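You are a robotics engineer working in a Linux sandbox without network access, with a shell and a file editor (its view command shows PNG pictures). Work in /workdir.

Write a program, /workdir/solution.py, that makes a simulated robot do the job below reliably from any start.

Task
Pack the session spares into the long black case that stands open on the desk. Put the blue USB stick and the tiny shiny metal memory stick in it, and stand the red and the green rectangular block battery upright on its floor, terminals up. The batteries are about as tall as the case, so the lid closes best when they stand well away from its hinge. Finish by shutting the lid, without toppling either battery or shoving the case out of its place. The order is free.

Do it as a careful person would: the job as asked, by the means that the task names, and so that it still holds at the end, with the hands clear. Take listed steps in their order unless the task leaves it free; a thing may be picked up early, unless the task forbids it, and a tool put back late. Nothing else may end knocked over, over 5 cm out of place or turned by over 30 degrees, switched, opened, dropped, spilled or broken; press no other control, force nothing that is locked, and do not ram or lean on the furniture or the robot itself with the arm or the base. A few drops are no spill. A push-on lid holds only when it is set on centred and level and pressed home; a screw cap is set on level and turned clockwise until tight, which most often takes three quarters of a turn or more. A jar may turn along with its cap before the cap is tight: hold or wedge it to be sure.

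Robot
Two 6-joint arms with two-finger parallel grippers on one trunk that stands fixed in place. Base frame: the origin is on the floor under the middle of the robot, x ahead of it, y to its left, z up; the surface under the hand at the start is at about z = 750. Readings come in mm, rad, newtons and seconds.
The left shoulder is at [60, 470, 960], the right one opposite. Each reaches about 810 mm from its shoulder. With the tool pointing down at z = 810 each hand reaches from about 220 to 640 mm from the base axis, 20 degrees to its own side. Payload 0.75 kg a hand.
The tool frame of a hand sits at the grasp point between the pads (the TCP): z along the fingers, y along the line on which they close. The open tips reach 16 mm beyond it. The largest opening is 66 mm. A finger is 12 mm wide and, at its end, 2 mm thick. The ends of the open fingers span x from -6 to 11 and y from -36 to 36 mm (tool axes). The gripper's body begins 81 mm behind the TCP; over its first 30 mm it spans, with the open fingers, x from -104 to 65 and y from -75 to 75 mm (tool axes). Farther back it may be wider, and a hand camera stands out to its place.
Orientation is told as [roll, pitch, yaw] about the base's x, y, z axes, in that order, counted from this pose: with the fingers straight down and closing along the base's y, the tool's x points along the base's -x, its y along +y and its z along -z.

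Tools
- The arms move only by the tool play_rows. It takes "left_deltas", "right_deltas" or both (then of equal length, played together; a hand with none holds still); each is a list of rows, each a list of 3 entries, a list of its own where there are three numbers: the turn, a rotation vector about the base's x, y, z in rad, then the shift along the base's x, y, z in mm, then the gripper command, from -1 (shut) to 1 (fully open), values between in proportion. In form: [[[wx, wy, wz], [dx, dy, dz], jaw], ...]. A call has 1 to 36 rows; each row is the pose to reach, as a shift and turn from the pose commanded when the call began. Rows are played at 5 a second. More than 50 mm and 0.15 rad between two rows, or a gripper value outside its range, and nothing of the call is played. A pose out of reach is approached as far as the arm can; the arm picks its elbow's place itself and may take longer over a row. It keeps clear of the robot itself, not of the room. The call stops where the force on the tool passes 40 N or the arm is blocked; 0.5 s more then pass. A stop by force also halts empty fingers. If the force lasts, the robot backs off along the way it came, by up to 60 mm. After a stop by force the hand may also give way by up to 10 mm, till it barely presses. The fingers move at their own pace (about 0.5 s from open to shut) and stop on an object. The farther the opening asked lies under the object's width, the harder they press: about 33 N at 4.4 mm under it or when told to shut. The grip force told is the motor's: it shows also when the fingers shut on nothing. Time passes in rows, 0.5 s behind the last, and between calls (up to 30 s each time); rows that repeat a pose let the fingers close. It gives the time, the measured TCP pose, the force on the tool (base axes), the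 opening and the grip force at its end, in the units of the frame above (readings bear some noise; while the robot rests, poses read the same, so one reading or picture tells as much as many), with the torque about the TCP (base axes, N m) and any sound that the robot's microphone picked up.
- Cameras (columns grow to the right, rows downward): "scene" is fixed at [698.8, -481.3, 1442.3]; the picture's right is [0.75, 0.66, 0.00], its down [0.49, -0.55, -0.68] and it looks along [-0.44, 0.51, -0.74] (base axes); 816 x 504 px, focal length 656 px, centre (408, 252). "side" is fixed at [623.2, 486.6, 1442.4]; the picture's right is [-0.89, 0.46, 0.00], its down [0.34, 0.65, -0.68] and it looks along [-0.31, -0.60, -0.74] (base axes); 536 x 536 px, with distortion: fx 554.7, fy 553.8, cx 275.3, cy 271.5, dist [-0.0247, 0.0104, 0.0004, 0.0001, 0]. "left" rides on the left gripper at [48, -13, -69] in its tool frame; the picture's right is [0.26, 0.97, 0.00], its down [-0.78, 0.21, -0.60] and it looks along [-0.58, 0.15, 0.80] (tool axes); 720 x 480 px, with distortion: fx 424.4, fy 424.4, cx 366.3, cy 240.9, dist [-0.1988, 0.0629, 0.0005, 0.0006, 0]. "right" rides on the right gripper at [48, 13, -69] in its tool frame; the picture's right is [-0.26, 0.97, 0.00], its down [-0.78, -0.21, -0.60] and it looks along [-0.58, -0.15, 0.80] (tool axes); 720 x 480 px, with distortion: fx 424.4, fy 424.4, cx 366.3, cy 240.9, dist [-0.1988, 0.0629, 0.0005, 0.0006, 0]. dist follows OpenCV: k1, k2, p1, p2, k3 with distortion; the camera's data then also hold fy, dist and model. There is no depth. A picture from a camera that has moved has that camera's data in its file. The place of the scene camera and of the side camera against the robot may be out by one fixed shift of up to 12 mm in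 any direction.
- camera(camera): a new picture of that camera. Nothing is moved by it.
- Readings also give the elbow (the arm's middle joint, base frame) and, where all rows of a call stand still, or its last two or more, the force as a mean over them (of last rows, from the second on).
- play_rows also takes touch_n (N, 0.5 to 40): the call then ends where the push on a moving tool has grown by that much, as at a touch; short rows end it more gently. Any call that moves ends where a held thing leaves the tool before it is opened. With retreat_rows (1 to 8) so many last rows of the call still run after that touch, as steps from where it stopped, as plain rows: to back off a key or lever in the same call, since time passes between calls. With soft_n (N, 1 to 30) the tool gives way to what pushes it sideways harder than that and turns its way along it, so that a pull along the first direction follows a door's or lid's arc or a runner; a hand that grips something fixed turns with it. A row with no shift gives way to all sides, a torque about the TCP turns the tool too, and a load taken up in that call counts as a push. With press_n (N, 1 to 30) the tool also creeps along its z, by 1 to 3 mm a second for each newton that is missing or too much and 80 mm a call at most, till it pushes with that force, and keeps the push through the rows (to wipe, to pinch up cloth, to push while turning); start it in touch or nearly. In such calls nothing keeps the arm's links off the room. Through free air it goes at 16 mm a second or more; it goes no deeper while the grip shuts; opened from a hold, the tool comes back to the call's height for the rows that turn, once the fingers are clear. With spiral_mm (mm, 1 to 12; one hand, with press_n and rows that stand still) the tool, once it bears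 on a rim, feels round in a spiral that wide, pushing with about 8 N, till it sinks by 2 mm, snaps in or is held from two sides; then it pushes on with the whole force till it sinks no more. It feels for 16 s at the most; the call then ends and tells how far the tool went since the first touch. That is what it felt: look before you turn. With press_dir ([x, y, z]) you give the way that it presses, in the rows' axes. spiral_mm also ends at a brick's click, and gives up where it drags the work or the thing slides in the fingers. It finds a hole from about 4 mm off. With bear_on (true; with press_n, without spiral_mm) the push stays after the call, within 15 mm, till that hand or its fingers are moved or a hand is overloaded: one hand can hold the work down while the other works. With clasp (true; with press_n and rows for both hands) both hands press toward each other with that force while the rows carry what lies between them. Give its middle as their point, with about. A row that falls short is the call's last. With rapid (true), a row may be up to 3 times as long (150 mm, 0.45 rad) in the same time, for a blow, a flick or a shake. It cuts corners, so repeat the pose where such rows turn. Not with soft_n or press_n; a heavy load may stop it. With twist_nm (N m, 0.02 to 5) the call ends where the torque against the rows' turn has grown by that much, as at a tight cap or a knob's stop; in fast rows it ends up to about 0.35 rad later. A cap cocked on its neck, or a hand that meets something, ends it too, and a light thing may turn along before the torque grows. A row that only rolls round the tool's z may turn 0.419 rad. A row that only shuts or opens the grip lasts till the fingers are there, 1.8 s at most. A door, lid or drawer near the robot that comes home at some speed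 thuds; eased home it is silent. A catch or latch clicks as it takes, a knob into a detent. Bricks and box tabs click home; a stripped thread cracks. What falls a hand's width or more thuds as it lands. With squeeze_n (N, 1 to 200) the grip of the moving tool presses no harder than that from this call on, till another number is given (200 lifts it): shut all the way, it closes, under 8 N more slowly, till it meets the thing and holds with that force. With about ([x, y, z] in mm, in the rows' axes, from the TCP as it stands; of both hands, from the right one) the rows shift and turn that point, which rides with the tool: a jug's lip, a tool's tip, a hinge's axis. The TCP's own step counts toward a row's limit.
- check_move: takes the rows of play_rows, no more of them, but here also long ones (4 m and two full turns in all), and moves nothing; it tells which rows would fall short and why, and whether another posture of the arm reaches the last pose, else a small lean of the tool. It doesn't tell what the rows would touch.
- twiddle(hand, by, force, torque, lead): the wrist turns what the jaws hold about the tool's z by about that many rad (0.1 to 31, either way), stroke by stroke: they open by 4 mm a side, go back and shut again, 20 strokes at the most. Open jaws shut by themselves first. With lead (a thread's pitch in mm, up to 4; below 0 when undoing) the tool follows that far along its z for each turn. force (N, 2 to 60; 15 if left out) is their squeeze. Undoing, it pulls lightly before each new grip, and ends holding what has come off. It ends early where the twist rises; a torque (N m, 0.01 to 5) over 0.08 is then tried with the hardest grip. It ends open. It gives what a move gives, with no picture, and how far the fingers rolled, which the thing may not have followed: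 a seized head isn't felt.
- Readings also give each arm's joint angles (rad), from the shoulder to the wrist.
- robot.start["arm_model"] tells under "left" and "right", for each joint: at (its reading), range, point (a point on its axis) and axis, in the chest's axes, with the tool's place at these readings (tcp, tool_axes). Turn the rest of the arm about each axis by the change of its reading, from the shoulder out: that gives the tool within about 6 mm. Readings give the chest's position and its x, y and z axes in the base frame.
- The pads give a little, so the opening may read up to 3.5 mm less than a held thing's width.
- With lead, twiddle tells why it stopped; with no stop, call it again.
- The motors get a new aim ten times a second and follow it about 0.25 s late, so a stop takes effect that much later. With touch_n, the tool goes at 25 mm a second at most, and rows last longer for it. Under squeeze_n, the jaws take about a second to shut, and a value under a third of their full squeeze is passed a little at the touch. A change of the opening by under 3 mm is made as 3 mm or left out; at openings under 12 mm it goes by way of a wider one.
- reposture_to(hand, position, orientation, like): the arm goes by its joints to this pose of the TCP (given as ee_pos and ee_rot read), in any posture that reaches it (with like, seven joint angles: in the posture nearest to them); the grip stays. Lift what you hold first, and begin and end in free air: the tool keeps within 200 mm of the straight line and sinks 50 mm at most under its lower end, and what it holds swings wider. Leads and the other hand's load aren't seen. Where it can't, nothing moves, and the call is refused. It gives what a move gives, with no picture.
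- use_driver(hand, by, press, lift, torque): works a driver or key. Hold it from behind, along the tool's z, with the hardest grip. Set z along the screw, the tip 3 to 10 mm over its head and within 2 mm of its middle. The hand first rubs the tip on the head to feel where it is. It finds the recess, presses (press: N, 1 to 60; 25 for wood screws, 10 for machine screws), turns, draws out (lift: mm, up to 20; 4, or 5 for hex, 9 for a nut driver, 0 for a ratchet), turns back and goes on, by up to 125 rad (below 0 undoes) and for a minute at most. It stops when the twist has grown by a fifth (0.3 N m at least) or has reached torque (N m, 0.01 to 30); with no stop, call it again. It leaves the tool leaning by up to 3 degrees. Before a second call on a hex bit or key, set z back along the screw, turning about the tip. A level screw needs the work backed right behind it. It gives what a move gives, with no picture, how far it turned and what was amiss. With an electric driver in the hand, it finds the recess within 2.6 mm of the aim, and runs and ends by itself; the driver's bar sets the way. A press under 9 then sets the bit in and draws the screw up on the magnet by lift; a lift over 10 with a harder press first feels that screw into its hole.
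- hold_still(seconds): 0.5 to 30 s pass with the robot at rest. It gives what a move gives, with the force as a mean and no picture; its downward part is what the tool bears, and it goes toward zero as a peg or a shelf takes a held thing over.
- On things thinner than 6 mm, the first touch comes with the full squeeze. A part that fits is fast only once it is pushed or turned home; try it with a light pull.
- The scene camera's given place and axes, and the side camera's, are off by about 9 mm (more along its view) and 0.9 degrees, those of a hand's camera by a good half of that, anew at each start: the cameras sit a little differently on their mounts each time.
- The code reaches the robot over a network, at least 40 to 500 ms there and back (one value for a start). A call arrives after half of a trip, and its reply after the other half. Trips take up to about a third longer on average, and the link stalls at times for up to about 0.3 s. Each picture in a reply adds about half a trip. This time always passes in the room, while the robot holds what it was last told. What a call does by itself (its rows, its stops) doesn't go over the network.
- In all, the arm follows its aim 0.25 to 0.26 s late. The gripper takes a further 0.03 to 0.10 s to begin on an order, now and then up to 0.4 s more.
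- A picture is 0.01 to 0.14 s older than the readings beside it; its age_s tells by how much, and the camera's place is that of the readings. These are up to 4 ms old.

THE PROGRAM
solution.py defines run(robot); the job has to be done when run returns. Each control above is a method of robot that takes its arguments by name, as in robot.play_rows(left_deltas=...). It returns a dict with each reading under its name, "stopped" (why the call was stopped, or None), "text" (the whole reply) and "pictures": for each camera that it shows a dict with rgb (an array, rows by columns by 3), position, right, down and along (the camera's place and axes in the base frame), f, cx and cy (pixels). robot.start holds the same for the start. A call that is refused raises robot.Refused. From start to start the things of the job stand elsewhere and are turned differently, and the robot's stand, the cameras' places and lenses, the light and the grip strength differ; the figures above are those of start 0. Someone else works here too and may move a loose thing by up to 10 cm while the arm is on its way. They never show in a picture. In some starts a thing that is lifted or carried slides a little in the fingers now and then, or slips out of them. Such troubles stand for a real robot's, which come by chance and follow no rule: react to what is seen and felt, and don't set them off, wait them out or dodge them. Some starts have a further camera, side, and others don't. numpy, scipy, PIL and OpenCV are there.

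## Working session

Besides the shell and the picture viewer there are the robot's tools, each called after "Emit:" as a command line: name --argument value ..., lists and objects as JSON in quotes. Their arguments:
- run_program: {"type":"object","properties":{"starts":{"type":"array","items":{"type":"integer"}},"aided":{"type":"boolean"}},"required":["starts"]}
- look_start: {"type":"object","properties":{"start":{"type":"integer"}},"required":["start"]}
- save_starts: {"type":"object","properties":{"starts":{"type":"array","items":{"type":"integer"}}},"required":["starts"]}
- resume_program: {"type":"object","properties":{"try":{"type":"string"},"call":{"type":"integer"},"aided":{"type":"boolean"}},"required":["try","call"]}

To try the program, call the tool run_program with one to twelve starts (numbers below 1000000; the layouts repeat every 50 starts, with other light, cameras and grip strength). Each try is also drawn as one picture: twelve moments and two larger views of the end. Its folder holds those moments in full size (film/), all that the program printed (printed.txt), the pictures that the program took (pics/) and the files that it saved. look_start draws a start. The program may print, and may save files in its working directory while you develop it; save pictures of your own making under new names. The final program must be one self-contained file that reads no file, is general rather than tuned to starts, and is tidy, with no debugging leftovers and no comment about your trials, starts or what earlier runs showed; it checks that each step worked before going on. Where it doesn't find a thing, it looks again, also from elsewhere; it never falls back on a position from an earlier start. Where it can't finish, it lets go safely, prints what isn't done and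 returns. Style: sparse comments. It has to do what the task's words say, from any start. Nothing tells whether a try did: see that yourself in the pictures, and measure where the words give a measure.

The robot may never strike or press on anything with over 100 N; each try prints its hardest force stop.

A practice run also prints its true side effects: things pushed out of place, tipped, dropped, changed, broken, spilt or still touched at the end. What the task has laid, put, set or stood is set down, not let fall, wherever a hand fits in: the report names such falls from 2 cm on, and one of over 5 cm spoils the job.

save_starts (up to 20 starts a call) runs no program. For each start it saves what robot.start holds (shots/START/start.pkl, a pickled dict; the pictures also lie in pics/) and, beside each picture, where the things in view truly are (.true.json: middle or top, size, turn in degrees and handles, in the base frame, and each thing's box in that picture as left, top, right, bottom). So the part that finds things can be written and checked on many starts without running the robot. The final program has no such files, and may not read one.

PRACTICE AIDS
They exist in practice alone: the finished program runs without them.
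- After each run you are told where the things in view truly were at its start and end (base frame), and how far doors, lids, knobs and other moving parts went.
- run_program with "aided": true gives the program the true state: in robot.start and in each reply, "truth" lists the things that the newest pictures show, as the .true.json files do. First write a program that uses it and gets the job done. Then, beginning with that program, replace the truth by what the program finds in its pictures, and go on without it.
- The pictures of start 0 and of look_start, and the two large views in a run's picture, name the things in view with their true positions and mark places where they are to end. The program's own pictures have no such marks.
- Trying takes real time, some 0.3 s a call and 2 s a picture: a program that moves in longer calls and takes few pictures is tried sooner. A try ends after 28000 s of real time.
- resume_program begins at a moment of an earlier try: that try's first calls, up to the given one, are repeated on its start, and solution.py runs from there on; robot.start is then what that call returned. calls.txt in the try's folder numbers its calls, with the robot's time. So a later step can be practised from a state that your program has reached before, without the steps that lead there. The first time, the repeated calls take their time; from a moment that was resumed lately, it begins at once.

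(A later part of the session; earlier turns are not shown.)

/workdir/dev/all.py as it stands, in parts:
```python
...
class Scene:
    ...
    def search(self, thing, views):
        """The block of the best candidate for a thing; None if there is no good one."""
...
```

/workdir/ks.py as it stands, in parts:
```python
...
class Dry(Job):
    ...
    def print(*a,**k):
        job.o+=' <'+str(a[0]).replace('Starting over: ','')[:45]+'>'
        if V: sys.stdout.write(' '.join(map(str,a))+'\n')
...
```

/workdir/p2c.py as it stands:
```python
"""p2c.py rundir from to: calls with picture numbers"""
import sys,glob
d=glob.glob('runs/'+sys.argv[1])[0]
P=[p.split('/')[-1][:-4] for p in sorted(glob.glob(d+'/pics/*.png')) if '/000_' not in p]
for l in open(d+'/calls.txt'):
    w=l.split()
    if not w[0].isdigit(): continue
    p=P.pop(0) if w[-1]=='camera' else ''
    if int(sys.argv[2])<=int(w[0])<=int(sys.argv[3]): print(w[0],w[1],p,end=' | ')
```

```bash
cd /workdir && cat > t45.py <<'E'
import glob,re,numpy as np
n=0
for f in sorted(glob.glob('runs/0[2-9]*/out.txt')):
    L=open(f).read().split('\n')
    if not any(' T ' in l for l in L): continue
    for i,l in enumerate(L):
        if ' down [' in l:
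            j=i-1
            while j>0 and 'true-est [' not in L[j]: j-=1
            m=re.search(r'T (\w+).*?\] (\S+) (\S+) true-est \[(.*?)\]',L[j])
            if not m or m.group(1)!='block': continue
            e=np.array(m.group(4).split(),float); n+=1
            if np.linalg.norm(e)<40 and (float(m.group(3))>7 or e[2]<-5):
                k=i
                while k<len(L)-1 and ' put ' not in L[k] and 'TROUBLE' not in L[k]: k+=1
                aft=[re.search(r'T block (\[.*?\] \S+ \S+)',x).group(1) for x in L[i:k] if 'T block' in x]
                print(f.split('/')[1],m.group(3),e,'->',aft[-1:] ,L[k][9:40])
print(n)
print()
for f in sorted(glob.glob('runs/0[2-9]*/out.txt')):
    L=open(f).read().split('\n')
    for i,l in enumerate(L):
        if '!! stopped' in l and 'left the tool' in l: print(f.split('/')[1],l[:40],[x[14:90] for x in L[i+1:i+3] if ' T ' in x and 'est [' in x][:1])
E
python t45.py; python p2c.py 049_start504 29 64
```

```text
020_start36 0 [ -1.4  -0.4 -12.6] -> ['[-11.7  76.2 779. ] 91.00 0'] put [-10.  80. 779.]
021_start52 10 [-1.7  2.9  1.2] -> ['[-16.6  32.7 779. ] 171.00 0'] put [-14.3  30.  779. ]
021_start52 8 [1.5 0.3 2.4] -> ['[ -7.6 -78.1 779. ] 61.00 0'] put [ -9.9 -79.9 779. ]
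021_start81 10 [-2.9  4.1 -0.3] -> ['[-26.3  75.6 779. ] 1.00 0'] put [-22.1  70.  779. ]
021_start89 5 [ -0.4   0.8 -15.5] -> ['[ -8.  84. 779.] 90.00 0'] put [-10.1  80.1 779. ]
024_start73 10 [ 2.5 -5.7  0.2] -> ['[ -5.6  22.7 779. ] 169.00 0'] put [-10.1  29.9 779. ]
025_start102 10 [-2.2 -0.8 -3.4] -> ['[-12.5  26.8 779. ] 171.00 0'] put [-10.2  30.2 779. ]
025_start123 8 [ 2.7 -0.8  0.6] -> ['[ -7.  28. 779.] 172.00 0'] put [-10.1  30.1 779. ]
025_start73 9 [ 2.8 -0.2  0.1] -> ['[ -7.  27. 779.] 171.00 0'] put [-10.1  29.9 779. ]
026_start173 11 [0.6 0.2 0.3] -> ['[-11.7  39.8 779. ] 170.00 0'] put [-14.2  40.1 779. ]
027_start102 10 [-5.5 -1.   0.4] -> ['[-15.5  27.7 779. ] 171.00 0'] put [-10.2  30.2 779. ]
027_start173 8 [-0.7  2.8  0.4] -> ['[ -9.1  31.7 779. ] 171.00 0'] put [-10.1  30.1 779. ]
027_start223 9 [ 1.8 -1.6  0.2] -> ['[-10.  27. 779.] 171.00 0'] put [-14.  30. 779.]
030_start183 91 [-1.3  0.9 -1.5] -> ['[ 51. 271. 759.] -151.00 90'] put [ 50.1 269.9 759. ]
030_start183 90 [ 0.2 -0.4  0.8] -> ['[ 49. 309. 759.] 151.00 90'] put [ 49.9 309.9 759. ]
030_start183 0 [  2.1  -0.8 -13.8] -> ['[-15.  27. 779.] 179.00 0'] put [-18.  30. 779.]
031_start160 90 [-0.1 -0.6 -1.8] -> ['[-23. 309. 759.] 9.00 90'] put [-20.1 310.  759. ]
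031_start160 90 [ 1.7 -1.3  0.3] -> [] put [ 15.1 230.  759. ]
031_start160 90 [-5.2  0.1  0.2] -> ['[-24. 230. 759.] -91.00 90'] put [-20.  229.9 759. ]
031_start160 90 [-0.6 -0.9  0.3] -> ['[ 15. 308. 759.] -40.00 90'] put [ 15. 310. 759.]
031_start160 90 [-0.6 -4.3 -0.3] -> [] put [-19.9 309.9 759. ]
031_start160 179 [-1.7 -3.2 -2.1] -> ['[-19. 224. 774.] -60.00 180'] put [-20.  230.1 774. ]
031_start160 180 [-1.  -1.7  0.5] -> [] put [-10.   40.1 779. ]
031_start176 90 [-0.7 -0.5 -1.2] -> ['[-19. 309. 759.] 171.00 90'] put [-20.  310.1 759. ]
031_start176 90 [-0.3 -2.6  0.1] -> [] put [ 50.  310.1 759. ]
031_start176 10 [-1.6 -0.2  1. ] -> ['[-17.  28. 779.] 170.00 0'] put [-13.9  30.1 779. ]
031_start178 90 [-2.   2.6  0.7] -> ['[ 48. 311. 763.] 120.00 90'] put [ 49.9 310.  763. ]
031_start178 90 [ 0.3  2.  -0.3] -> ['[ 15. 233. 759.] 80.00 90'] put [ 14.9 229.9 759. ]
031_start178 89 [-2.   4.3  0.5] -> ['[-22. 314. 759.] -150.00 90'] put [-20.1 310.1 759. ]
031_start178 91 [-0.1  1.3 -0.3] -> ['[ 49. 231. 759.] 40.00 90'] put [ 49.9 230.1 759. ]
031_start178 90 [-2.   0.6  1. ] -> ['[ 16. 270. 759.] -132.00 90'] put [ 15.  270.1 759. ]
031_start178 90 [-0.2  1.4 -0.5] -> [] put [-20.1 230.1 759. ]
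031_start184 90 [ 2.3 -1.3  1.5] -> ['[ 13. 268. 759.] 0.00 90'] put [ 14.9 270.1 759. ]
031_start184 90 [-3.3  0.7  0.2] -> ['[-23. 190. 759.] -100.00 90'] put [-20. 190. 759.]
031_start184 90 [ 1.2 -1.  -1.6] -> [] put [ 15. 310. 759.]
031_start184 89 [ 3.6 -1.5  0.1] -> ['[-17. 189. 759.] 81.00 90'] put [-20. 190. 759.]
031_start184 91 [ 0.5 -3.8  1.9] -> ['[-20. 186. 759.] -11.00 90'] put [-20. 190. 759.]
031_start184 90 [ 0.8 -1.8 -4. ] -> ['[ 19. 308. 763.] 121.00 90'] put [ 14.9 310.  763. ]
032_start160 90 [ 1.3  0.2 -2.1] -> ['[-19. 311. 759.] 0.00 90'] put [-20.1 310.  759. ]
032_start178 91 [-2.4  2.7 -0.1] -> ['[ 47. 310. 763.] 119.00 90'] put [ 49.9 310.  763. ]
032_start178 90 [ 0.7  1.5 -2.1] -> ['[-19. 232. 759.] 79.00 90'] put [-20.1 229.9 759. ]
032_start178 90 [-2.   1.7  0.4] -> ['[-22. 312. 759.] -110.00 90'] put [-20. 310. 759.]
032_start182 90 [-0.9 -1.8 -2.1] -> ['[-20. 269. 759.] 11.00 90'] put [-20.  270.2 759. ]
032_start182 91 [ 2.  -1.4  0.5] -> ['[ 16. 188. 759.] 79.00 90'] put [ 14.9 190.2 759. ]
032_start182 87 [-2.8 -1.  -2.7] -> ['[-21. 307. 759.] 40.00 90'] put [-20.  310.1 759. ]
032_start182 90 [-1.4  1.6  0.6] -> [] put [ 50.  230.1 759. ]
032_start182 179 [ 0.1 -0.3 -4.3] -> ['[-16. 227. 774.] 161.00 180'] put [-20.  230.1 774. ]
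032_start182 180 [-0.6 -1.1  0.5] -> ['[-17.  27. 779.] 180.00 180'] put [-18.   30.1 779. ]
033_start156 9 [-0.3 -2.3 -0.6] -> ['[ -7.  58. 779.] 68.00 0'] put [ -6.1  59.8 779. ]
033_start169 77 [-4.7 19.7  2.4] -> ['[ 11. 294. 763.] -80.00 90'] put [ 14.8 270.1 763. ]
033_start169 90 [-0.  -1.9  2.6] -> ['[-19. 229. 759.] 80.00 90'] put [-20.2 230.  759. ]
033_start169 90 [-0.8 -3.9  0.6] -> [] put [ 14.9 229.8 759. ]
033_start169 90 [-2.6  2.8 -1. ] -> ['[-23. 231. 759.] -110.00 90'] put [-20.2 230.1 759. ]
033_start182 91 [-0.9 -1.4 -1.7] -> ['[-23. 269. 759.] 11.00 90'] put [-20.  270.2 759. ]
033_start182 90 [ 0.2 -1.6 -0. ] -> [] put [ 15. 270. 759.]
033_start182 90 [-2.3 -1.4 -0.1] -> ['[-24. 311. 759.] 31.00 90'] put [-20.  310.1 759. ]
033_start182 91 [ 1.1  0.4 -0.3] -> ['[ 52. 231. 759.] -140.00 90'] put [ 50.  230.2 759. ]
044_start246 14 [-2.8 -2.  -4.8] -> [] TROUBLE the green battery came 
044_start246 9 [ 4.2  1.4 -4.4] -> ['[ 59. 227. 774.] 28.00 0'] put [ 50.1 230.2 774. ]
044_start46 10 [ 1.6 -3.4 -1.8] -> ['[-19.  -5. 781.] -6.00 10'] put [-17.9   0.1 779. ]
048_start412 14 [-0.   2.4 -5.3] -> ['[ 27. 230. 774.] -161.00 0'] put [ 15. 230. 774.]
049_start518 22 [  1.5   5.8 -20.5] -> ['[  7.  35. 779.] 0.00 0'] put [-10.   30.1 779. ]
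209

030_start183  78 205s   !! stopped in row 12 (left ha ['T block [ 93. 322. 763.] 140.00 90 true-est [ 31.2 -18.2 -49.1]']
031_start176  82 245s   !! stopped in row 7 (left han ['T block [ 84. 272. 759.] -168.00 90 true-est [  73.3    3.8 -105.1]']
033_start169 210 509s   !! stopped in row 9 (left han ['T block [-43. 236. 759.] -99.00 90 true-est [ 20.3   7.6 -32.7]']
033_start182  98 213s   !! stopped in row 11 (left ha ['T block [-46. 312. 759.] 24.00 90 true-est [-21.5  -3.  -60.1]']
034_start139 107 262s   !! stopped in row 10 (left ha []
046_start246  88 250s   !! stopped in row 12 (left ha ['T block [141. 108. 759.] -83.00 90 true-est [-11.7 -53.7 -63. ]']
049_start402 108 242s   !! stopped in row 8 (left han ['T block [-37.  230.4 759. ] -7.00 90 true-est [ -19.6   82.9 -130.1]']
049_start504  29  63s   !! stopped in row 9 (right ha ['T usb s [  20. -156.  759.] -161.00 90 true-est [ -3.9   8.3 -42.9]']
049_start506 104 228s   !! stopped in row 7 (left han ['T block [140. 190. 759.] -11.00 90 true-est [ 47.8  -0.1 -95.6]']
29 62.6  | 30 64.2  | 31 69.2  | 32 71.7  | 33 71.8 040_left | 34 72.2 041_right | 35 76.3  | 36 76.4 044_left | 37 76.9 045_right | 38 79.4  | 39 79.5 047_left | 40 80.0 048_right | 41 83.6  | 42 83.7 051_left | 43 84.2 052_right | 44 88.9  | 45 89.0 055_left | 46 89.5 056_right | 47 90.1 057_scene | 48 90.3 058_side | 49 102.6  | 50 102.7 061_left | 51 105.3  | 52 105.4 063_left | 53 114.3  | 54 118.6  | 55 118.7 067_left | 56 124.8  | 57 130.4  | 58 130.6 071_right | 59 136.6  | 60 140.1  | 61 140.2 075_left | 62 143.9  | 63 146.8  | 64 146.9 079_right | 
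```

```bash
cd /workdir && wc -l src/*.py && cat src/a_geom.py src/b_view.py
```

```text
  200 src/a_geom.py
  358 src/b_view.py
  143 src/c_rig.py
  362 src/d_scene.py
  288 src/e_plan.py
  391 src/f_job.py
 1742 total
"""Pack two sticks and two block batteries into the open case and shut its lid."""
import heapq
from contextlib import suppress
from itertools import islice, product

import cv2
import numpy as np
from scipy import ndimage
from scipy.sparse.csgraph import dijkstra
from scipy.spatial.transform import Rotation

DESK = 750.0
UP = np.array([0.0, 0.0, 1.0])
DOWNWARD = np.diag([-1.0, 1.0, -1.0])
CUBE = np.array([[a, b, c] for a in (-1, 1) for b in (-1, 1) for c in (-1, 1)], float)
HANDS = ("left", "right")
WIDEST = 66.0


def turn(vector):
    return Rotation.from_rotvec(vector).as_matrix()


def turn_of(matrix):
    return Rotation.from_matrix(matrix).as_rotvec()


def yawed(angle):
    return turn(np.multiply.outer(angle, UP))


def pitched(angle):
    return turn(np.multiply.outer(angle, [0.0, 1.0, 0.0]))


def rolled(angle):
    return turn(np.multiply.outer(angle, [1.0, 0.0, 0.0]))


def combinations(*choices):
    return np.array(np.meshgrid(*choices), float).reshape(len(choices), -1)


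def aimed(yaw, roll=0.0, pitch=0.0):
    """Tool attitude from angles in degrees, counted from fingers straight down."""
    return turn(np.radians([roll, pitch, 0.0])) @ yawed(np.radians(yaw)) @ DOWNWARD


def unit(v):
    return v / (np.linalg.norm(v, axis=-1, keepdims=True) + 1e-12)


def dot(a, b):
    return (a * b).sum(-1)


def apply(matrix, v):
    return (matrix @ v[..., None])[..., 0]


def skew(v):
    return np.cross(np.eye(3), v[..., None, :])


def proper(matrix):
    u, _, vt = np.linalg.svd(matrix)
    return u @ vt


def blur(image, sigma):
    return cv2.GaussianBlur(image, (0, 0), sigma)


def disk(radius):
    return cv2.getStructuringElement(cv2.MORPH_ELLIPSE, (2 * radius + 1, 2 * radius + 1))


def ramp(value, low, high):
    return np.clip((value - low) / (high - low), 0, 1)


class Box:
    """A solid block; its turn and centre may be stacks of several poses."""

    def __init__(self, centre, size, R=np.eye(3)):
        self.centre, self.half, self.R = np.asarray(centre, float), np.asarray(size, float) / 2, R

    def moved(self, R, p):
        return Box(apply(R, self.centre) + p, 2 * self.half, R @ self.R)

    def flipped(self):
        return Box(self.centre, 2 * self.half, self.R * [-1, 1, -1])

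    def grown(self, by):
        return Box(self.centre, 2 * (self.half + by), self.R)

    def corners(self):
        return self.centre + (CUBE * self.half) @ self.R.T

    def surface(self, step):
        grid = np.meshgrid(*[np.linspace(-1, 1, int(2 * half / step) + 2) for half in self.half])
        grid = np.stack(grid, -1).reshape(-1, 3)
        return self.centre + (grid[np.abs(grid).max(1) == 1] * self.half) @ self.R.T

    def distance(self, columns):
        """Distances of points, given as three rows of coordinates; 0 inside."""
        beyond = np.abs(self.R.T.astype(np.float32) @ columns - np.float32(self.centre @ self.R)[:, None])
        beyond = np.maximum(beyond - np.float32(self.half)[:, None], 0) ** 2
        return np.sqrt(beyond[0] + beyond[1] + beyond[2])

    def entry(self, origin, rays):
        """How far along each ray it is first met."""
        start, along = (origin - self.centre) @ self.R, rays @ self.R + 1e-9
        near = ((-np.sign(along) * self.half - start) / along).max(-1)
        far = ((np.sign(along) * self.half - start) / along).min(-1)
        return np.where((near < far) & (far > 0), near, 1e4)


class Trouble(Exception):
    """A step did not go as planned."""


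class Overload(Trouble):
    """The force on a tool stopped a move."""


class Arm:
    """Kinematics of one arm, with the errors between its readings and its true pose."""

    JOINTS = [0, 1, 3, 4, 5, 6]
    SAGGING = [1, 2, 3, 4]

    def __init__(self, name, start):
        model = start["arm_model"][name]
        chest = np.array(start["chest position"])
        self.name = name
        self.side = 1 if name == "left" else -1
        self.at = np.array(model["at"])[self.JOINTS]
        self.range = np.array(model["range"])[self.JOINTS]
        self.axes = unit(np.array(model["axis"])[self.JOINTS])
        self.points = np.array(model["point"])[self.JOINTS] + chest
        self.tcp = np.array(model["tcp"]) + chest
        self.attitude = proper(np.array(model["tool_axes"]).T)
        self.shoulder, elbow, wrist = self.points[[1, 2, 4]]
        self.lengths = np.linalg.norm([elbow - self.shoulder, wrist - elbow, self.tcp - wrist], axis=1)
        self.signs = np.sign([self.axes[0, 2], 1, 1, self.axes[3] @ (wrist - elbow), 1,
                              self.axes[5] @ self.attitude[:, 2]])
        self.zero = np.zeros(6)
        self.zero = self.at - self.solve(self.attitude, self.tcp)
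        # joint offsets, sag under gravity, turn and shift of the camera on its mount
        self.errors = np.zeros(16)

    def chain(self, q):
        """Tool pose, joint axes and points on them, for joint angles q."""
        R = np.broadcast_to(np.eye(3), q.shape[:-1] + (3, 3))
        t = np.zeros(q.shape[:-1] + (3,))
        axes, points = [], []
        for k, (axis, point) in enumerate(zip(self.axes, self.points)):
            axes.append(R @ axis)
            points.append(R @ point + t)
            R = R @ turn(np.multiply.outer(q[..., k] - self.at[k], axis))
            t = points[-1] - R @ point
        return R @ self.attitude, R @ self.tcp + t, np.stack(axes, -2), np.stack(points, -2)

    def solve(self, R, p):
        """Elbow-up joint angles for a tool pose; NaN where it is out of reach."""
        upper, fore, hand = self.lengths
        z = R[..., 2]
        wrist = p - hand * z - self.shoulder
        azimuth = np.arctan2(wrist[..., 1], wrist[..., 0])
        span = np.linalg.norm(wrist, axis=-1)
        with np.errstate(invalid="ignore"):
            opening = np.arccos((upper ** 2 + span ** 2 - fore ** 2) / (2 * upper * span))
            lean = np.arccos(wrist[..., 2] / span) - opening
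            bend = np.arccos((span ** 2 - upper ** 2 - fore ** 2) / (2 * upper * fore))
        c, s, slope = np.cos(azimuth), np.sin(azimuth), lean + bend
        forearm = np.stack([c * np.sin(slope), s * np.sin(slope), np.cos(slope)], -1)
        level = np.stack([-s, c, 0 * c], -1)
        hinge = unit(np.cross(forearm, z))
        roll = np.arctan2(dot(np.cross(level, hinge), forearm), dot(level, hinge))
        pitch = np.arccos(np.clip(dot(forearm, z), -1, 1))
        spin = np.arctan2(dot(np.cross(hinge, R[..., 1]), z), dot(hinge, R[..., 1]))
        return np.stack([azimuth, lean, bend, roll, pitch, spin], -1) * self.signs + self.zero

    def moments(self, q):
        R, p, axes, points = self.chain(q)
        weight = p - R @ [25.0, 0.0, 110.0]
        return dot(np.cross(weight[..., None, :] - points, -UP), axes) / 300

    def offsets(self, q):
        sag = np.zeros(6)
        sag[self.SAGGING] = self.errors[6:10]
        return self.errors[:6] + sag * self.moments(q)

    def true_pose(self, R, p, q):
        """Where something on the hand truly is that is read at (R, p) with joint angles q."""
        read_R, read_p = self.chain(q)[:2]
        true_R, true_p = self.chain(q + self.offsets(q))[:2]
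        change = true_R @ read_R.T
        return change @ R, change @ (p - read_p) + true_p


# Finger sections, from the tip back: distance, least and most x, inner and outer face.
FINGER = np.array([[0, -1, 9, 0, 2], [30, -12, 16, 3, 15], [52, -22, 27, 5, 25], [66, -27, 35, 5, 27],
                   [76, -27, 35, 5, 27], [97, -17, 25, 5, 29]], float)
TIP_X, TIP_Z = 4.0, 16.0
# rail, housing, camera and wrist of a gripper, in the tool frame
GRIPPER = [Box([0, 0, -94], [64, 150, 26]), Box([-68, 0, -105], [72, 44, 48]), Box([48, 0, -88], [34, 50, 40]),
           Box([0, 0, -165], [56, 56, 116])]
MAP_ORIGIN, MAP_SHAPE = np.array([180.0, -520.0]), (600, 1040)
COLOURS = ("red", "green", "blue")


def finger_points(gap, side, step=6.0):
    """Points along the edges of one finger, in the tool frame."""
    back = np.r_[np.arange(0, FINGER[-1, 0], step), FINGER[-1, 0]]
    x0, x1, y0, y1 = (np.interp(back, FINGER[:, 0], FINGER[:, k]) for k in range(1, 5))
    return np.vstack([np.c_[x, side * (gap / 2 + y), TIP_Z - back] for x in (x0, x1) for y in (y0, y1)])


def fingertip_outline(gap):
    """Points on the outline of both fingertips, and points just inside of each."""
    s = np.linspace(2, 28, 14)[:, None]
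    points, inner = [], []
    for side in (-1, 1):
        mirror = np.array([1, side, 1])
        end = np.array([8.97, gap / 2, TIP_Z]) - np.linspace(2, 7.8, 7)[:, None] * [1, 0, 0]
        rear = np.array([-0.87, gap / 2, TIP_Z]) + s * [-0.36, 0.1, -1]
        front = np.array([8.97, gap / 2 + 2.03, TIP_Z]) + s * [0.2, 0.43, -1]
        for edge in (end, rear, front):
            points.append(np.stack([edge, edge + unit(edge[1] - edge[0])], 1) * mirror)
            inner.append(np.tile(np.array([3, gap / 2 + 2, 4]) * mirror, (len(edge), 1)))
    return np.vstack(points), np.vstack(inner)


def sample(image, pixels, outside=0.0):
    """Bilinear values of an image at pixels of any shape."""
    flat = np.asarray(pixels, np.float32).reshape(-1, 2)
    padded = np.full((-len(flat) % 1024 + len(flat), 2), -9, np.float32)
    padded[:len(flat)] = flat
    values = cv2.remap(image, padded.reshape(-1, 1024, 2), None, cv2.INTER_LINEAR, borderValue=(outside,) * 4)
    return values.reshape((-1,) + image.shape[2:])[:len(flat)].reshape(pixels.shape[:-1] + image.shape[2:])


class View:
    """One picture, with the best known pose of its camera."""

    def __init__(self, name, picture, reading, arm=None):
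        self.name, self.arm = name, arm
        self.rgb = np.ascontiguousarray(picture["rgb"], np.uint8)
        self.focal = np.array([picture["f"], picture.get("fy", picture["f"])], float)
        self.centre = np.array([picture["cx"], picture["cy"]], float)
        self.dist = np.array(picture.get("dist", np.zeros(5)), float)
        self.read_R = proper(np.array([picture["right"], picture["down"], picture["along"]], float).T)
        self.read_t = np.array(picture["position"], float)
        self.R, self.t = self.read_R, self.read_t
        self.reading = reading
        if arm:
            self.q, self.gap = joints_of(reading, arm), reading[name + "_finger_gap"]
            self.tool_R, self.tool_p = read_pose(reading, arm)
        self.sort_colours()

    def pixels(self, local):
        """Pixels of points in the camera's own axes; far off the picture where they can't be seen."""
        depth = np.maximum(local[..., 2], 1e-3)
        x, y = local[..., 0] / depth, local[..., 1] / depth
        r2 = np.minimum(x * x + y * y, 2.5)
        k1, k2, p1, p2, k3 = self.dist
        k = 1 + r2 * (k1 + r2 * (k2 + r2 * k3))
        x, y = np.clip(x, -5, 5), np.clip(y, -5, 5)
        bent = [x * k + 2 * p1 * x * y + p2 * (r2 + 2 * x * x), y * k + p1 * (r2 + 2 * y * y) + 2 * p2 * x * y]
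        return np.stack(bent, -1) * self.focal + self.centre

    def project(self, points):
        return self.pixels((points - self.t) @ self.R)

    def rays(self, pixels):
        K = np.array([[self.focal[0], 0, self.centre[0]], [0, self.focal[1], self.centre[1]], [0, 0, 1]])
        pixels = np.array(pixels, float).reshape(-1, 1, 2)
        flat = cv2.undistortPointsIter(pixels, K, self.dist, None, None, (3, 30, 1e-8))
        return np.c_[flat.reshape(-1, 2), np.ones(len(flat))] @ self.R.T

    def reach(self, z):
        """The depth at which each line of sight comes down to a level."""
        return (z - self.t[2]) / np.minimum(self.sight[..., 2], -1e-3)

    def sort_colours(self):
        """How much each pixel is of each paint."""
        light, warm, red = colours_of(blur(self.rgb.astype(np.float32), 0.9))
        tint = tint_of(warm, red)
        wood = np.interp(light, [1.5, 2.4, 4.3, 4.9, 5.15, 5.55], [0.8, 1.45, 1.4, 1.05, 0.72, 0.22])
        paints = {"red": ramp(tint - np.interp(light, [2.4, 3.0, 3.4], [0.6, 0.2, 0.05]), 0.03, 0.33),
                  "green": ramp(-tint - np.interp(light, [1.5, 2.4, 4.7, 5.0], [0.3, 0, 0, 0.18]), 0.05, 0.27),
                  "blue": ramp(-warm, 0.0, 0.28) * ramp(light, 2.0, 2.8),
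                  "pale": ramp(warm / wood, 0.9, 0.4)}
        paints["grey"] = paints["pale"] * ramp(np.max([paints[name] for name in COLOURS], axis=0), 1, 0.4)
        paints["black"] = (paints["grey"] + ramp(light, 4.9, 2.9)) / 2
        self.paints = {name: (255 * paint).astype(np.uint8) for name, paint in paints.items()}
        white = np.maximum(ramp(light, 4.8, 5.15) * paints["pale"], ramp(self.rgb.min(-1), 120.0, 170.0))
        small, wide = (disk(4), np.ones((65, 65))) if self.arm else (disk(2), np.ones((9, 9)))
        for name in COLOURS:
            glare = np.uint8(cv2.morphologyEx(self.paints[name], cv2.MORPH_CLOSE, wide) * white)
            self.paints[name] = cv2.morphologyEx(np.maximum(self.paints[name], glare), cv2.MORPH_CLOSE, small)

    def cover(self, solids, grow=0):
        """Mask of the pixels that convex solids cover; each is given by points on its edges."""
        mask = np.zeros(self.rgb.shape[:2], np.uint8)
        for points in solids:
            local = (points - self.t) @ self.R
            local = local[local[:, 2] > 2]
            if len(local) < 3:
                continue
            flat = np.clip(local[:, :2] / local[:, 2:], -30, 30).astype(np.float32)
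            hull = cv2.convexHull(flat)[:, 0]
            rim = np.linspace(hull, np.roll(hull, -1, 0), 16, axis=1, dtype=float).reshape(-1, 2)
            rim *= np.minimum(1, 4.5 / (np.abs(rim).max(1, keepdims=True) + 1e-6))
            outline = self.pixels(np.c_[rim, np.ones(len(rim))])
            cv2.fillPoly(mask, [np.round(outline * 8).astype(np.int32)], 1, shift=3)
        return (cv2.dilate(mask, disk(grow)) if grow else mask) > 0

    def own_fingers(self, grow=6):
        if not self.arm:
            return np.zeros(self.rgb.shape[:2], bool)
        R, p = self.arm.true_pose(self.tool_R, self.tool_p, self.q)
        fingers = [finger_points(self.gap, side) for side in (-1, 1)]
        parts = [f[(f[:, 2] <= near) & (f[:, 2] >= far)] for f in fingers for near, far in ((16, -27), (-25, -90))]
        return self.cover([part @ R.T + p for part in parts], grow)

    def flatten(self, image, z=DESK, outside=0.0):
        """The image as seen from above on a level plane, at one pixel per mm."""
        rows, cols = MAP_SHAPE
        x, y = np.meshgrid(np.arange(-4, rows + 4, 4) + 1.5, np.arange(-4, cols + 4, 4) + 1.5, indexing="ij")
        coarse = self.project(np.stack([x + MAP_ORIGIN[0], y + MAP_ORIGIN[1], np.full(x.shape, z)], -1))
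        fine = cv2.resize(coarse.astype(np.float32), None, fx=4, fy=4)[4:-4, 4:-4]
        return cv2.remap(image, fine, None, cv2.INTER_LINEAR, borderValue=(outside,) * 4)

    def find_grain(self):
        """Fine texture of the bare desk, flattened, and where there is any."""
        height = self.t[2] - DESK
        flat = self.flatten(blur(self.rgb.astype(np.float32), max(0.3, 0.45 * self.focal[0] / height)))
        _, warm, red = colours_of(blur(flat, 1))
        bare = (warm > 0.95) & (red > 0.24 * warm) & (red < 0.3 + 0.33 * warm) & (flat[..., 0] > 14)
        bare = cv2.morphologyEx(bare.astype(np.uint8), cv2.MORPH_CLOSE, disk(1))
        bare &= self.flatten((~self.own_fingers()).astype(np.uint8))
        x, y = np.ogrid[:MAP_SHAPE[0], :MAP_SHAPE[1]]
        near = np.hypot(x + MAP_ORIGIN[0] - self.t[0], y + MAP_ORIGIN[1] - self.t[1]) < 2.2 * height
        bare = (cv2.erode(bare, disk(3)) * near).astype(np.float32)

        def mean(image, sigma):
            return blur(image * bare, sigma) / (blur(bare, sigma) + 1e-4)

        light = np.log(flat.sum(2) + 10)
        detail = (mean(light, 0.8) - mean(light, 3)) * bare
        self.grain = (40 * np.clip(detail / (np.sqrt(mean(detail ** 2, 6)) + 0.004), -3, 3)).astype(np.int8)
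        self.bare = bare > 0
        self.grain_pose = self.R, self.t


def colours_of(rgb):
    logs = np.log(np.maximum(rgb, 0) + 3)
    return logs.mean(-1), logs[..., 0] - logs[..., 2], logs[..., 0] - logs[..., 1]


def tint_of(warm, red):
    """Wood, grey and blue lie on one curve of hues: how far off it a hue lies toward red, or below 0 toward green."""
    return red - np.interp(warm - red, [-0.6, 0, 0.5, 0.9, 1.3, 2], [-0.45, 0.02, 0.29, 0.46, 0.53, 0.57])


def joints_of(reading, arm):
    return np.array(reading[arm.name + "_joint angles"])[arm.JOINTS]


def read_pose(reading, arm):
    R = Rotation.from_euler("xyz", reading[arm.name + "_ee_rot"]).as_matrix() @ DOWNWARD
    return R, np.array(reading[arm.name + "_ee_pos"], float)


def match_grain(a, b, reach, twist=0.0):
    """Rays of two views to the same spots of the desk, with the weight of each match."""
    half = 20
    first = a.grain.astype(np.float32)
    second = cv2.copyMakeBorder(b.grain.astype(np.float32), *[reach] * 4, cv2.BORDER_CONSTANT) + 0.01
    shared = cv2.blur((a.bare & b.bare).astype(np.float32), (2 * half, 2 * half))
    spots = np.argwhere(shared[2 * half:-2 * half:half, 2 * half:-2 * half:half] > 0.6) * half + 2 * half
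    found = []
    for i, j in spots[::1 + len(spots) // 160]:
        warp = cv2.getRotationMatrix2D((float(j), float(i)), twist, 1) - [[0, 0, j - half], [0, 0, i - half]]
        patch = cv2.warpAffine(first, warp, (2 * half + 1,) * 2)
        score = cv2.matchTemplate(second[i - half:i + half + 2 * reach + 1, j - half:j + half + 2 * reach + 1],
                                  patch, cv2.TM_CCORR_NORMED)
        _, peak, _, (x, y) = cv2.minMaxLoc(score)
        if peak < 0.35 or not (0 < x < 2 * reach and 0 < y < 2 * reach):
            continue
        n = score[y - 1:y + 2, x - 1:x + 2].astype(float)
        mixed = (n[2, 0] + n[0, 2] - n[2, 2] - n[0, 0]) / 4
        sharp = np.array([[2 * peak - n[2, 1] - n[0, 1], mixed], [mixed, 2 * peak - n[1, 2] - n[1, 0]]])
        if np.linalg.eigvalsh(sharp)[0] < 0.006:
            continue
        shift = np.linalg.solve(sharp, [(n[2, 1] - n[0, 1]) / 2, (n[1, 2] - n[1, 0]) / 2])
        if np.abs(shift).max() < 1.2:
            found.append([i, j, *(shift + [i + y - reach, j + x - reach]), *np.linalg.cholesky(sharp).T.ravel()])
    if len(found) < 9:
        return None
    found = np.array(found)
    mapping, good = cv2.findHomography(found[:, :2], found[:, 2:4], cv2.RANSAC, 1.5 + reach / 30)
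    if mapping is None or good.sum() < max(9 + reach // 12, 0.3 * len(found)):
        return None
    if np.abs(mapping[:2, :2] - np.eye(2)).max() > 0.9:
        return None
    found = found[good.ravel() > 0]
    rays = [(np.c_[spot + MAP_ORIGIN, np.full(len(spot), DESK)] - view.grain_pose[1]) @ view.grain_pose[0]
            for view, spot in ((a, found[:, :2]), (b, found[:, 2:4]))]
    return rays[0], rays[1], 4 * found[:, 4:].reshape(-1, 2, 2)


class Calibration:
    """Finds the errors of the arms and cameras from the desk's grain and the fingertips in the pictures."""

    ARM_SPREAD = np.r_[0.03, 0.006, 0.008, 0.06, 0.05, 0.08, [0.007] * 4, [0.006] * 3, [4.0] * 3]
    FIXED_SPREAD = np.r_[[0.011] * 3, [8.0] * 3]
    HAND_SPREAD = np.r_[[0.002] * 3, [0.6] * 3]

    def __init__(self, arms):
        self.arms = arms
        self.views, self.matches, self.tips = [], {}, {}
        self.values = np.zeros(32)
        self.spread = np.tile(self.ARM_SPREAD, 2)

    def add(self, view):
        twins = [v for v in self.views if v.name == view.name and not v.arm]
        view.slot = twins[0].slot if twins else len(self.values)
        if not twins:
            self.values = np.r_[self.values, np.zeros(6)]
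            self.spread = np.r_[self.spread, self.HAND_SPREAD if view.arm else self.FIXED_SPREAD]
        self.views.append(view)
        self.place(view)

    def place(self, view):
        """Set a view's pose from the present values; returns how it changes with them."""
        R, t = view.read_R, view.read_t
        change = np.zeros((6, len(self.values)))
        change[:, view.slot:view.slot + 6] = np.eye(6)
        if view.arm:
            arm, first = view.arm, 16 * HANDS.index(view.name)
            R, t = arm.true_pose(turn(view.tool_R @ arm.errors[10:13]) @ R, t + view.tool_R @ arm.errors[13:], view.q)
            tool, _, axes, points = arm.chain(view.q + arm.offsets(view.q))
            twists = np.hstack([axes, np.cross(axes, t - points)]).T
            change[:, first:first + 6] = twists
            change[:, first + 6:first + 10] = (twists * arm.moments(view.q))[:, arm.SAGGING]
            change[:3, first + 10:first + 13] = change[3:, first + 13:first + 16] = tool
        slack = self.values[view.slot:view.slot + 6]
        view.R, view.t = turn(slack[:3]) @ R, t + slack[3:]
        return change

    def solve(self, rounds):
        count = len(self.views)
        for _ in range(rounds):
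            change = np.vstack([self.place(view) for view in self.views])
            normal, slope = np.zeros((6 * count, 6 * count)), np.zeros(6 * count)
            for (i, j), (rays_i, rays_j, weight) in self.matches.items():
                (spot_i, move_i), (spot_j, move_j) = self.hits(self.views[i], rays_i), self.hits(self.views[j], rays_j)
                miss = apply(weight, spot_i - spot_j)
                moves = weight @ np.concatenate([move_i, -move_j], 2)
                # misses count against the cameras' heights, or the whole scene would shrink
                moves[..., [5, 11]] -= miss[..., None] / (self.views[i].t[2] + self.views[j].t[2] - 2 * DESK)
                trusted = (moves / (1 + dot(miss, miss))[:, None, None]).reshape(-1, 12)
                index = np.r_[6 * i:6 * i + 6, 6 * j:6 * j + 6]
                normal[np.ix_(index, index)] += trusted.T @ moves.reshape(-1, 12)
                slope[index] += trusted.T @ miss.ravel()
            normal = change.T @ normal @ change + np.diag(self.spread ** -2.0)
            slope = change.T @ slope + self.values / self.spread ** 2
            for name, (information, mount) in self.tips.items():
                index = np.arange(10, 16) + 16 * HANDS.index(name)
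                normal[np.ix_(index, index)] += information
                slope[index] += information @ (self.values[index] - mount)
            self.values = self.values - np.linalg.solve(normal, slope)
            for k, name in enumerate(HANDS):
                self.arms[name].errors = self.values[16 * k:16 * k + 16]
        for view in self.views:
            self.place(view)

    @staticmethod
    def hits(view, rays):
        rays = rays @ view.R.T
        rays = rays * ((DESK - view.t[2]) / rays[:, 2:])
        onto = np.concatenate([np.tile(np.eye(2), (len(rays), 1, 1)), -rays[:, :2, None] / rays[:, 2:, None]], 2)
        return (view.t + rays)[:, :2], np.concatenate([-onto @ skew(rays), onto], 2)

    def link(self, i, reach, partners, twists=(0,)):
        view = self.views[i]
        others = [j for j, v in enumerate(self.views) if j != i and hasattr(v, "bare") and v.slot != view.slot]
        shared = {j: (view.bare[::4, ::4] & self.views[j].bare[::4, ::4]).sum() for j in others}
        for j in sorted(others, key=shared.get, reverse=True)[:partners]:
            if (j, i) in self.matches or shared[j] < 150:
                continue
            found = [match_grain(view, self.views[j], reach, twist) for twist in twists]
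            found = [match for match in found if match]
            if found:
                self.matches[i, j] = max(found, key=lambda match: len(match[0]))

    def support(self, i):
        return sum(len(match[0]) for pair, match in self.matches.items() if i in pair)

    def restart(self):
        """Calibrate from all pictures so far, however far off the poses still are."""
        for name in HANDS:
            self.find_fingertips(name)
        for reach, twists in ((52, (-5, 0, 5)), (20, (0,)), (5, (0,))):
            self.solve(1)
            self.matches = {}
            for view in self.views:
                view.find_grain()
            for i in range(len(self.views)):
                self.link(i, reach, 5, twists)
            self.solve(12)

    def refine(self, view):
        view.find_grain()
        self.link(self.views.index(view), 8, 4)
        self.solve(3)

    def find_fingertips(self, name):
        """Where the camera sits on the hand, from the outline of the open fingers."""
        views = [v for v in self.views if v.name == name and v.gap > 60]
        view = views[0]
        given_R = Rotation.from_matrix([v.tool_R.T @ v.read_R for v in views]).mean().as_matrix()
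        given_t = np.median([v.tool_R.T @ (v.read_t - v.tool_p) for v in views], axis=0)
        edges, inner = fingertip_outline(np.median([v.gap for v in views]))
        light = np.sqrt(blur(np.percentile([v.rgb[..., 0] for v in views], 85, axis=0).astype(np.float32), 0.8))

        def seen(mount, points):
            return view.pixels((points - given_t - mount[..., None, 3:]) @ turn(mount[..., :3]) @ given_R)

        mount = np.zeros(6)
        along = unit(seen(mount, edges[:, 1]) - seen(mount, edges[:, 0]))
        across = np.c_[-along[:, 1], along[:, 0]]
        across *= np.sign(dot(across, seen(mount, edges[:, 0]) - seen(mount, inner)))[:, None]
        steps = np.arange(-13, 13.1, 0.75)
        shifts = np.stack(np.meshgrid(steps, steps, steps[::2]), -1).reshape(-1, 3)
        shifts = np.c_[0 * shifts, shifts]
        spots = seen(shifts, edges[:, 0])
        rise = sample(light, spots + 3 * across) - sample(light, spots - 3 * across)
        mount = shifts[np.clip(rise, -2, 4).mean(1).argmax()]
        nudges = np.diag([1e-4] * 3 + [1e-2] * 3)
        for reach in (5, 3, 2, 2):
            offsets = np.arange(-reach - 0.5, reach + 0.6, 0.25)
            spots = seen(mount, edges[:, 0])
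            profile = sample(light, spots[:, None] + offsets[:, None] * across[:, None]) ** 2
            rise = profile[:, 4:] - profile[:, :-4]
            peak = np.maximum(rise - 0.6 * rise.max(1, keepdims=True), 0) + 1e-6
            miss = dot(peak, offsets[2:-2]) / peak.sum(1)
            weight = (rise.max(1) > 10) / (1 + (3 * miss / reach) ** 2)
            moves = (dot(seen(mount + nudges, edges[:, 0]) - spots, across) / nudges.sum(1)[:, None]).T
            information = moves.T * weight @ moves
            prior = np.diag(self.ARM_SPREAD[10:] ** -2.0)
            mount = mount + np.linalg.solve(information + prior, moves.T @ (weight * miss) - prior @ mount)
        if weight.mean() > 0.4:
            self.tips[name] = information, mount
```

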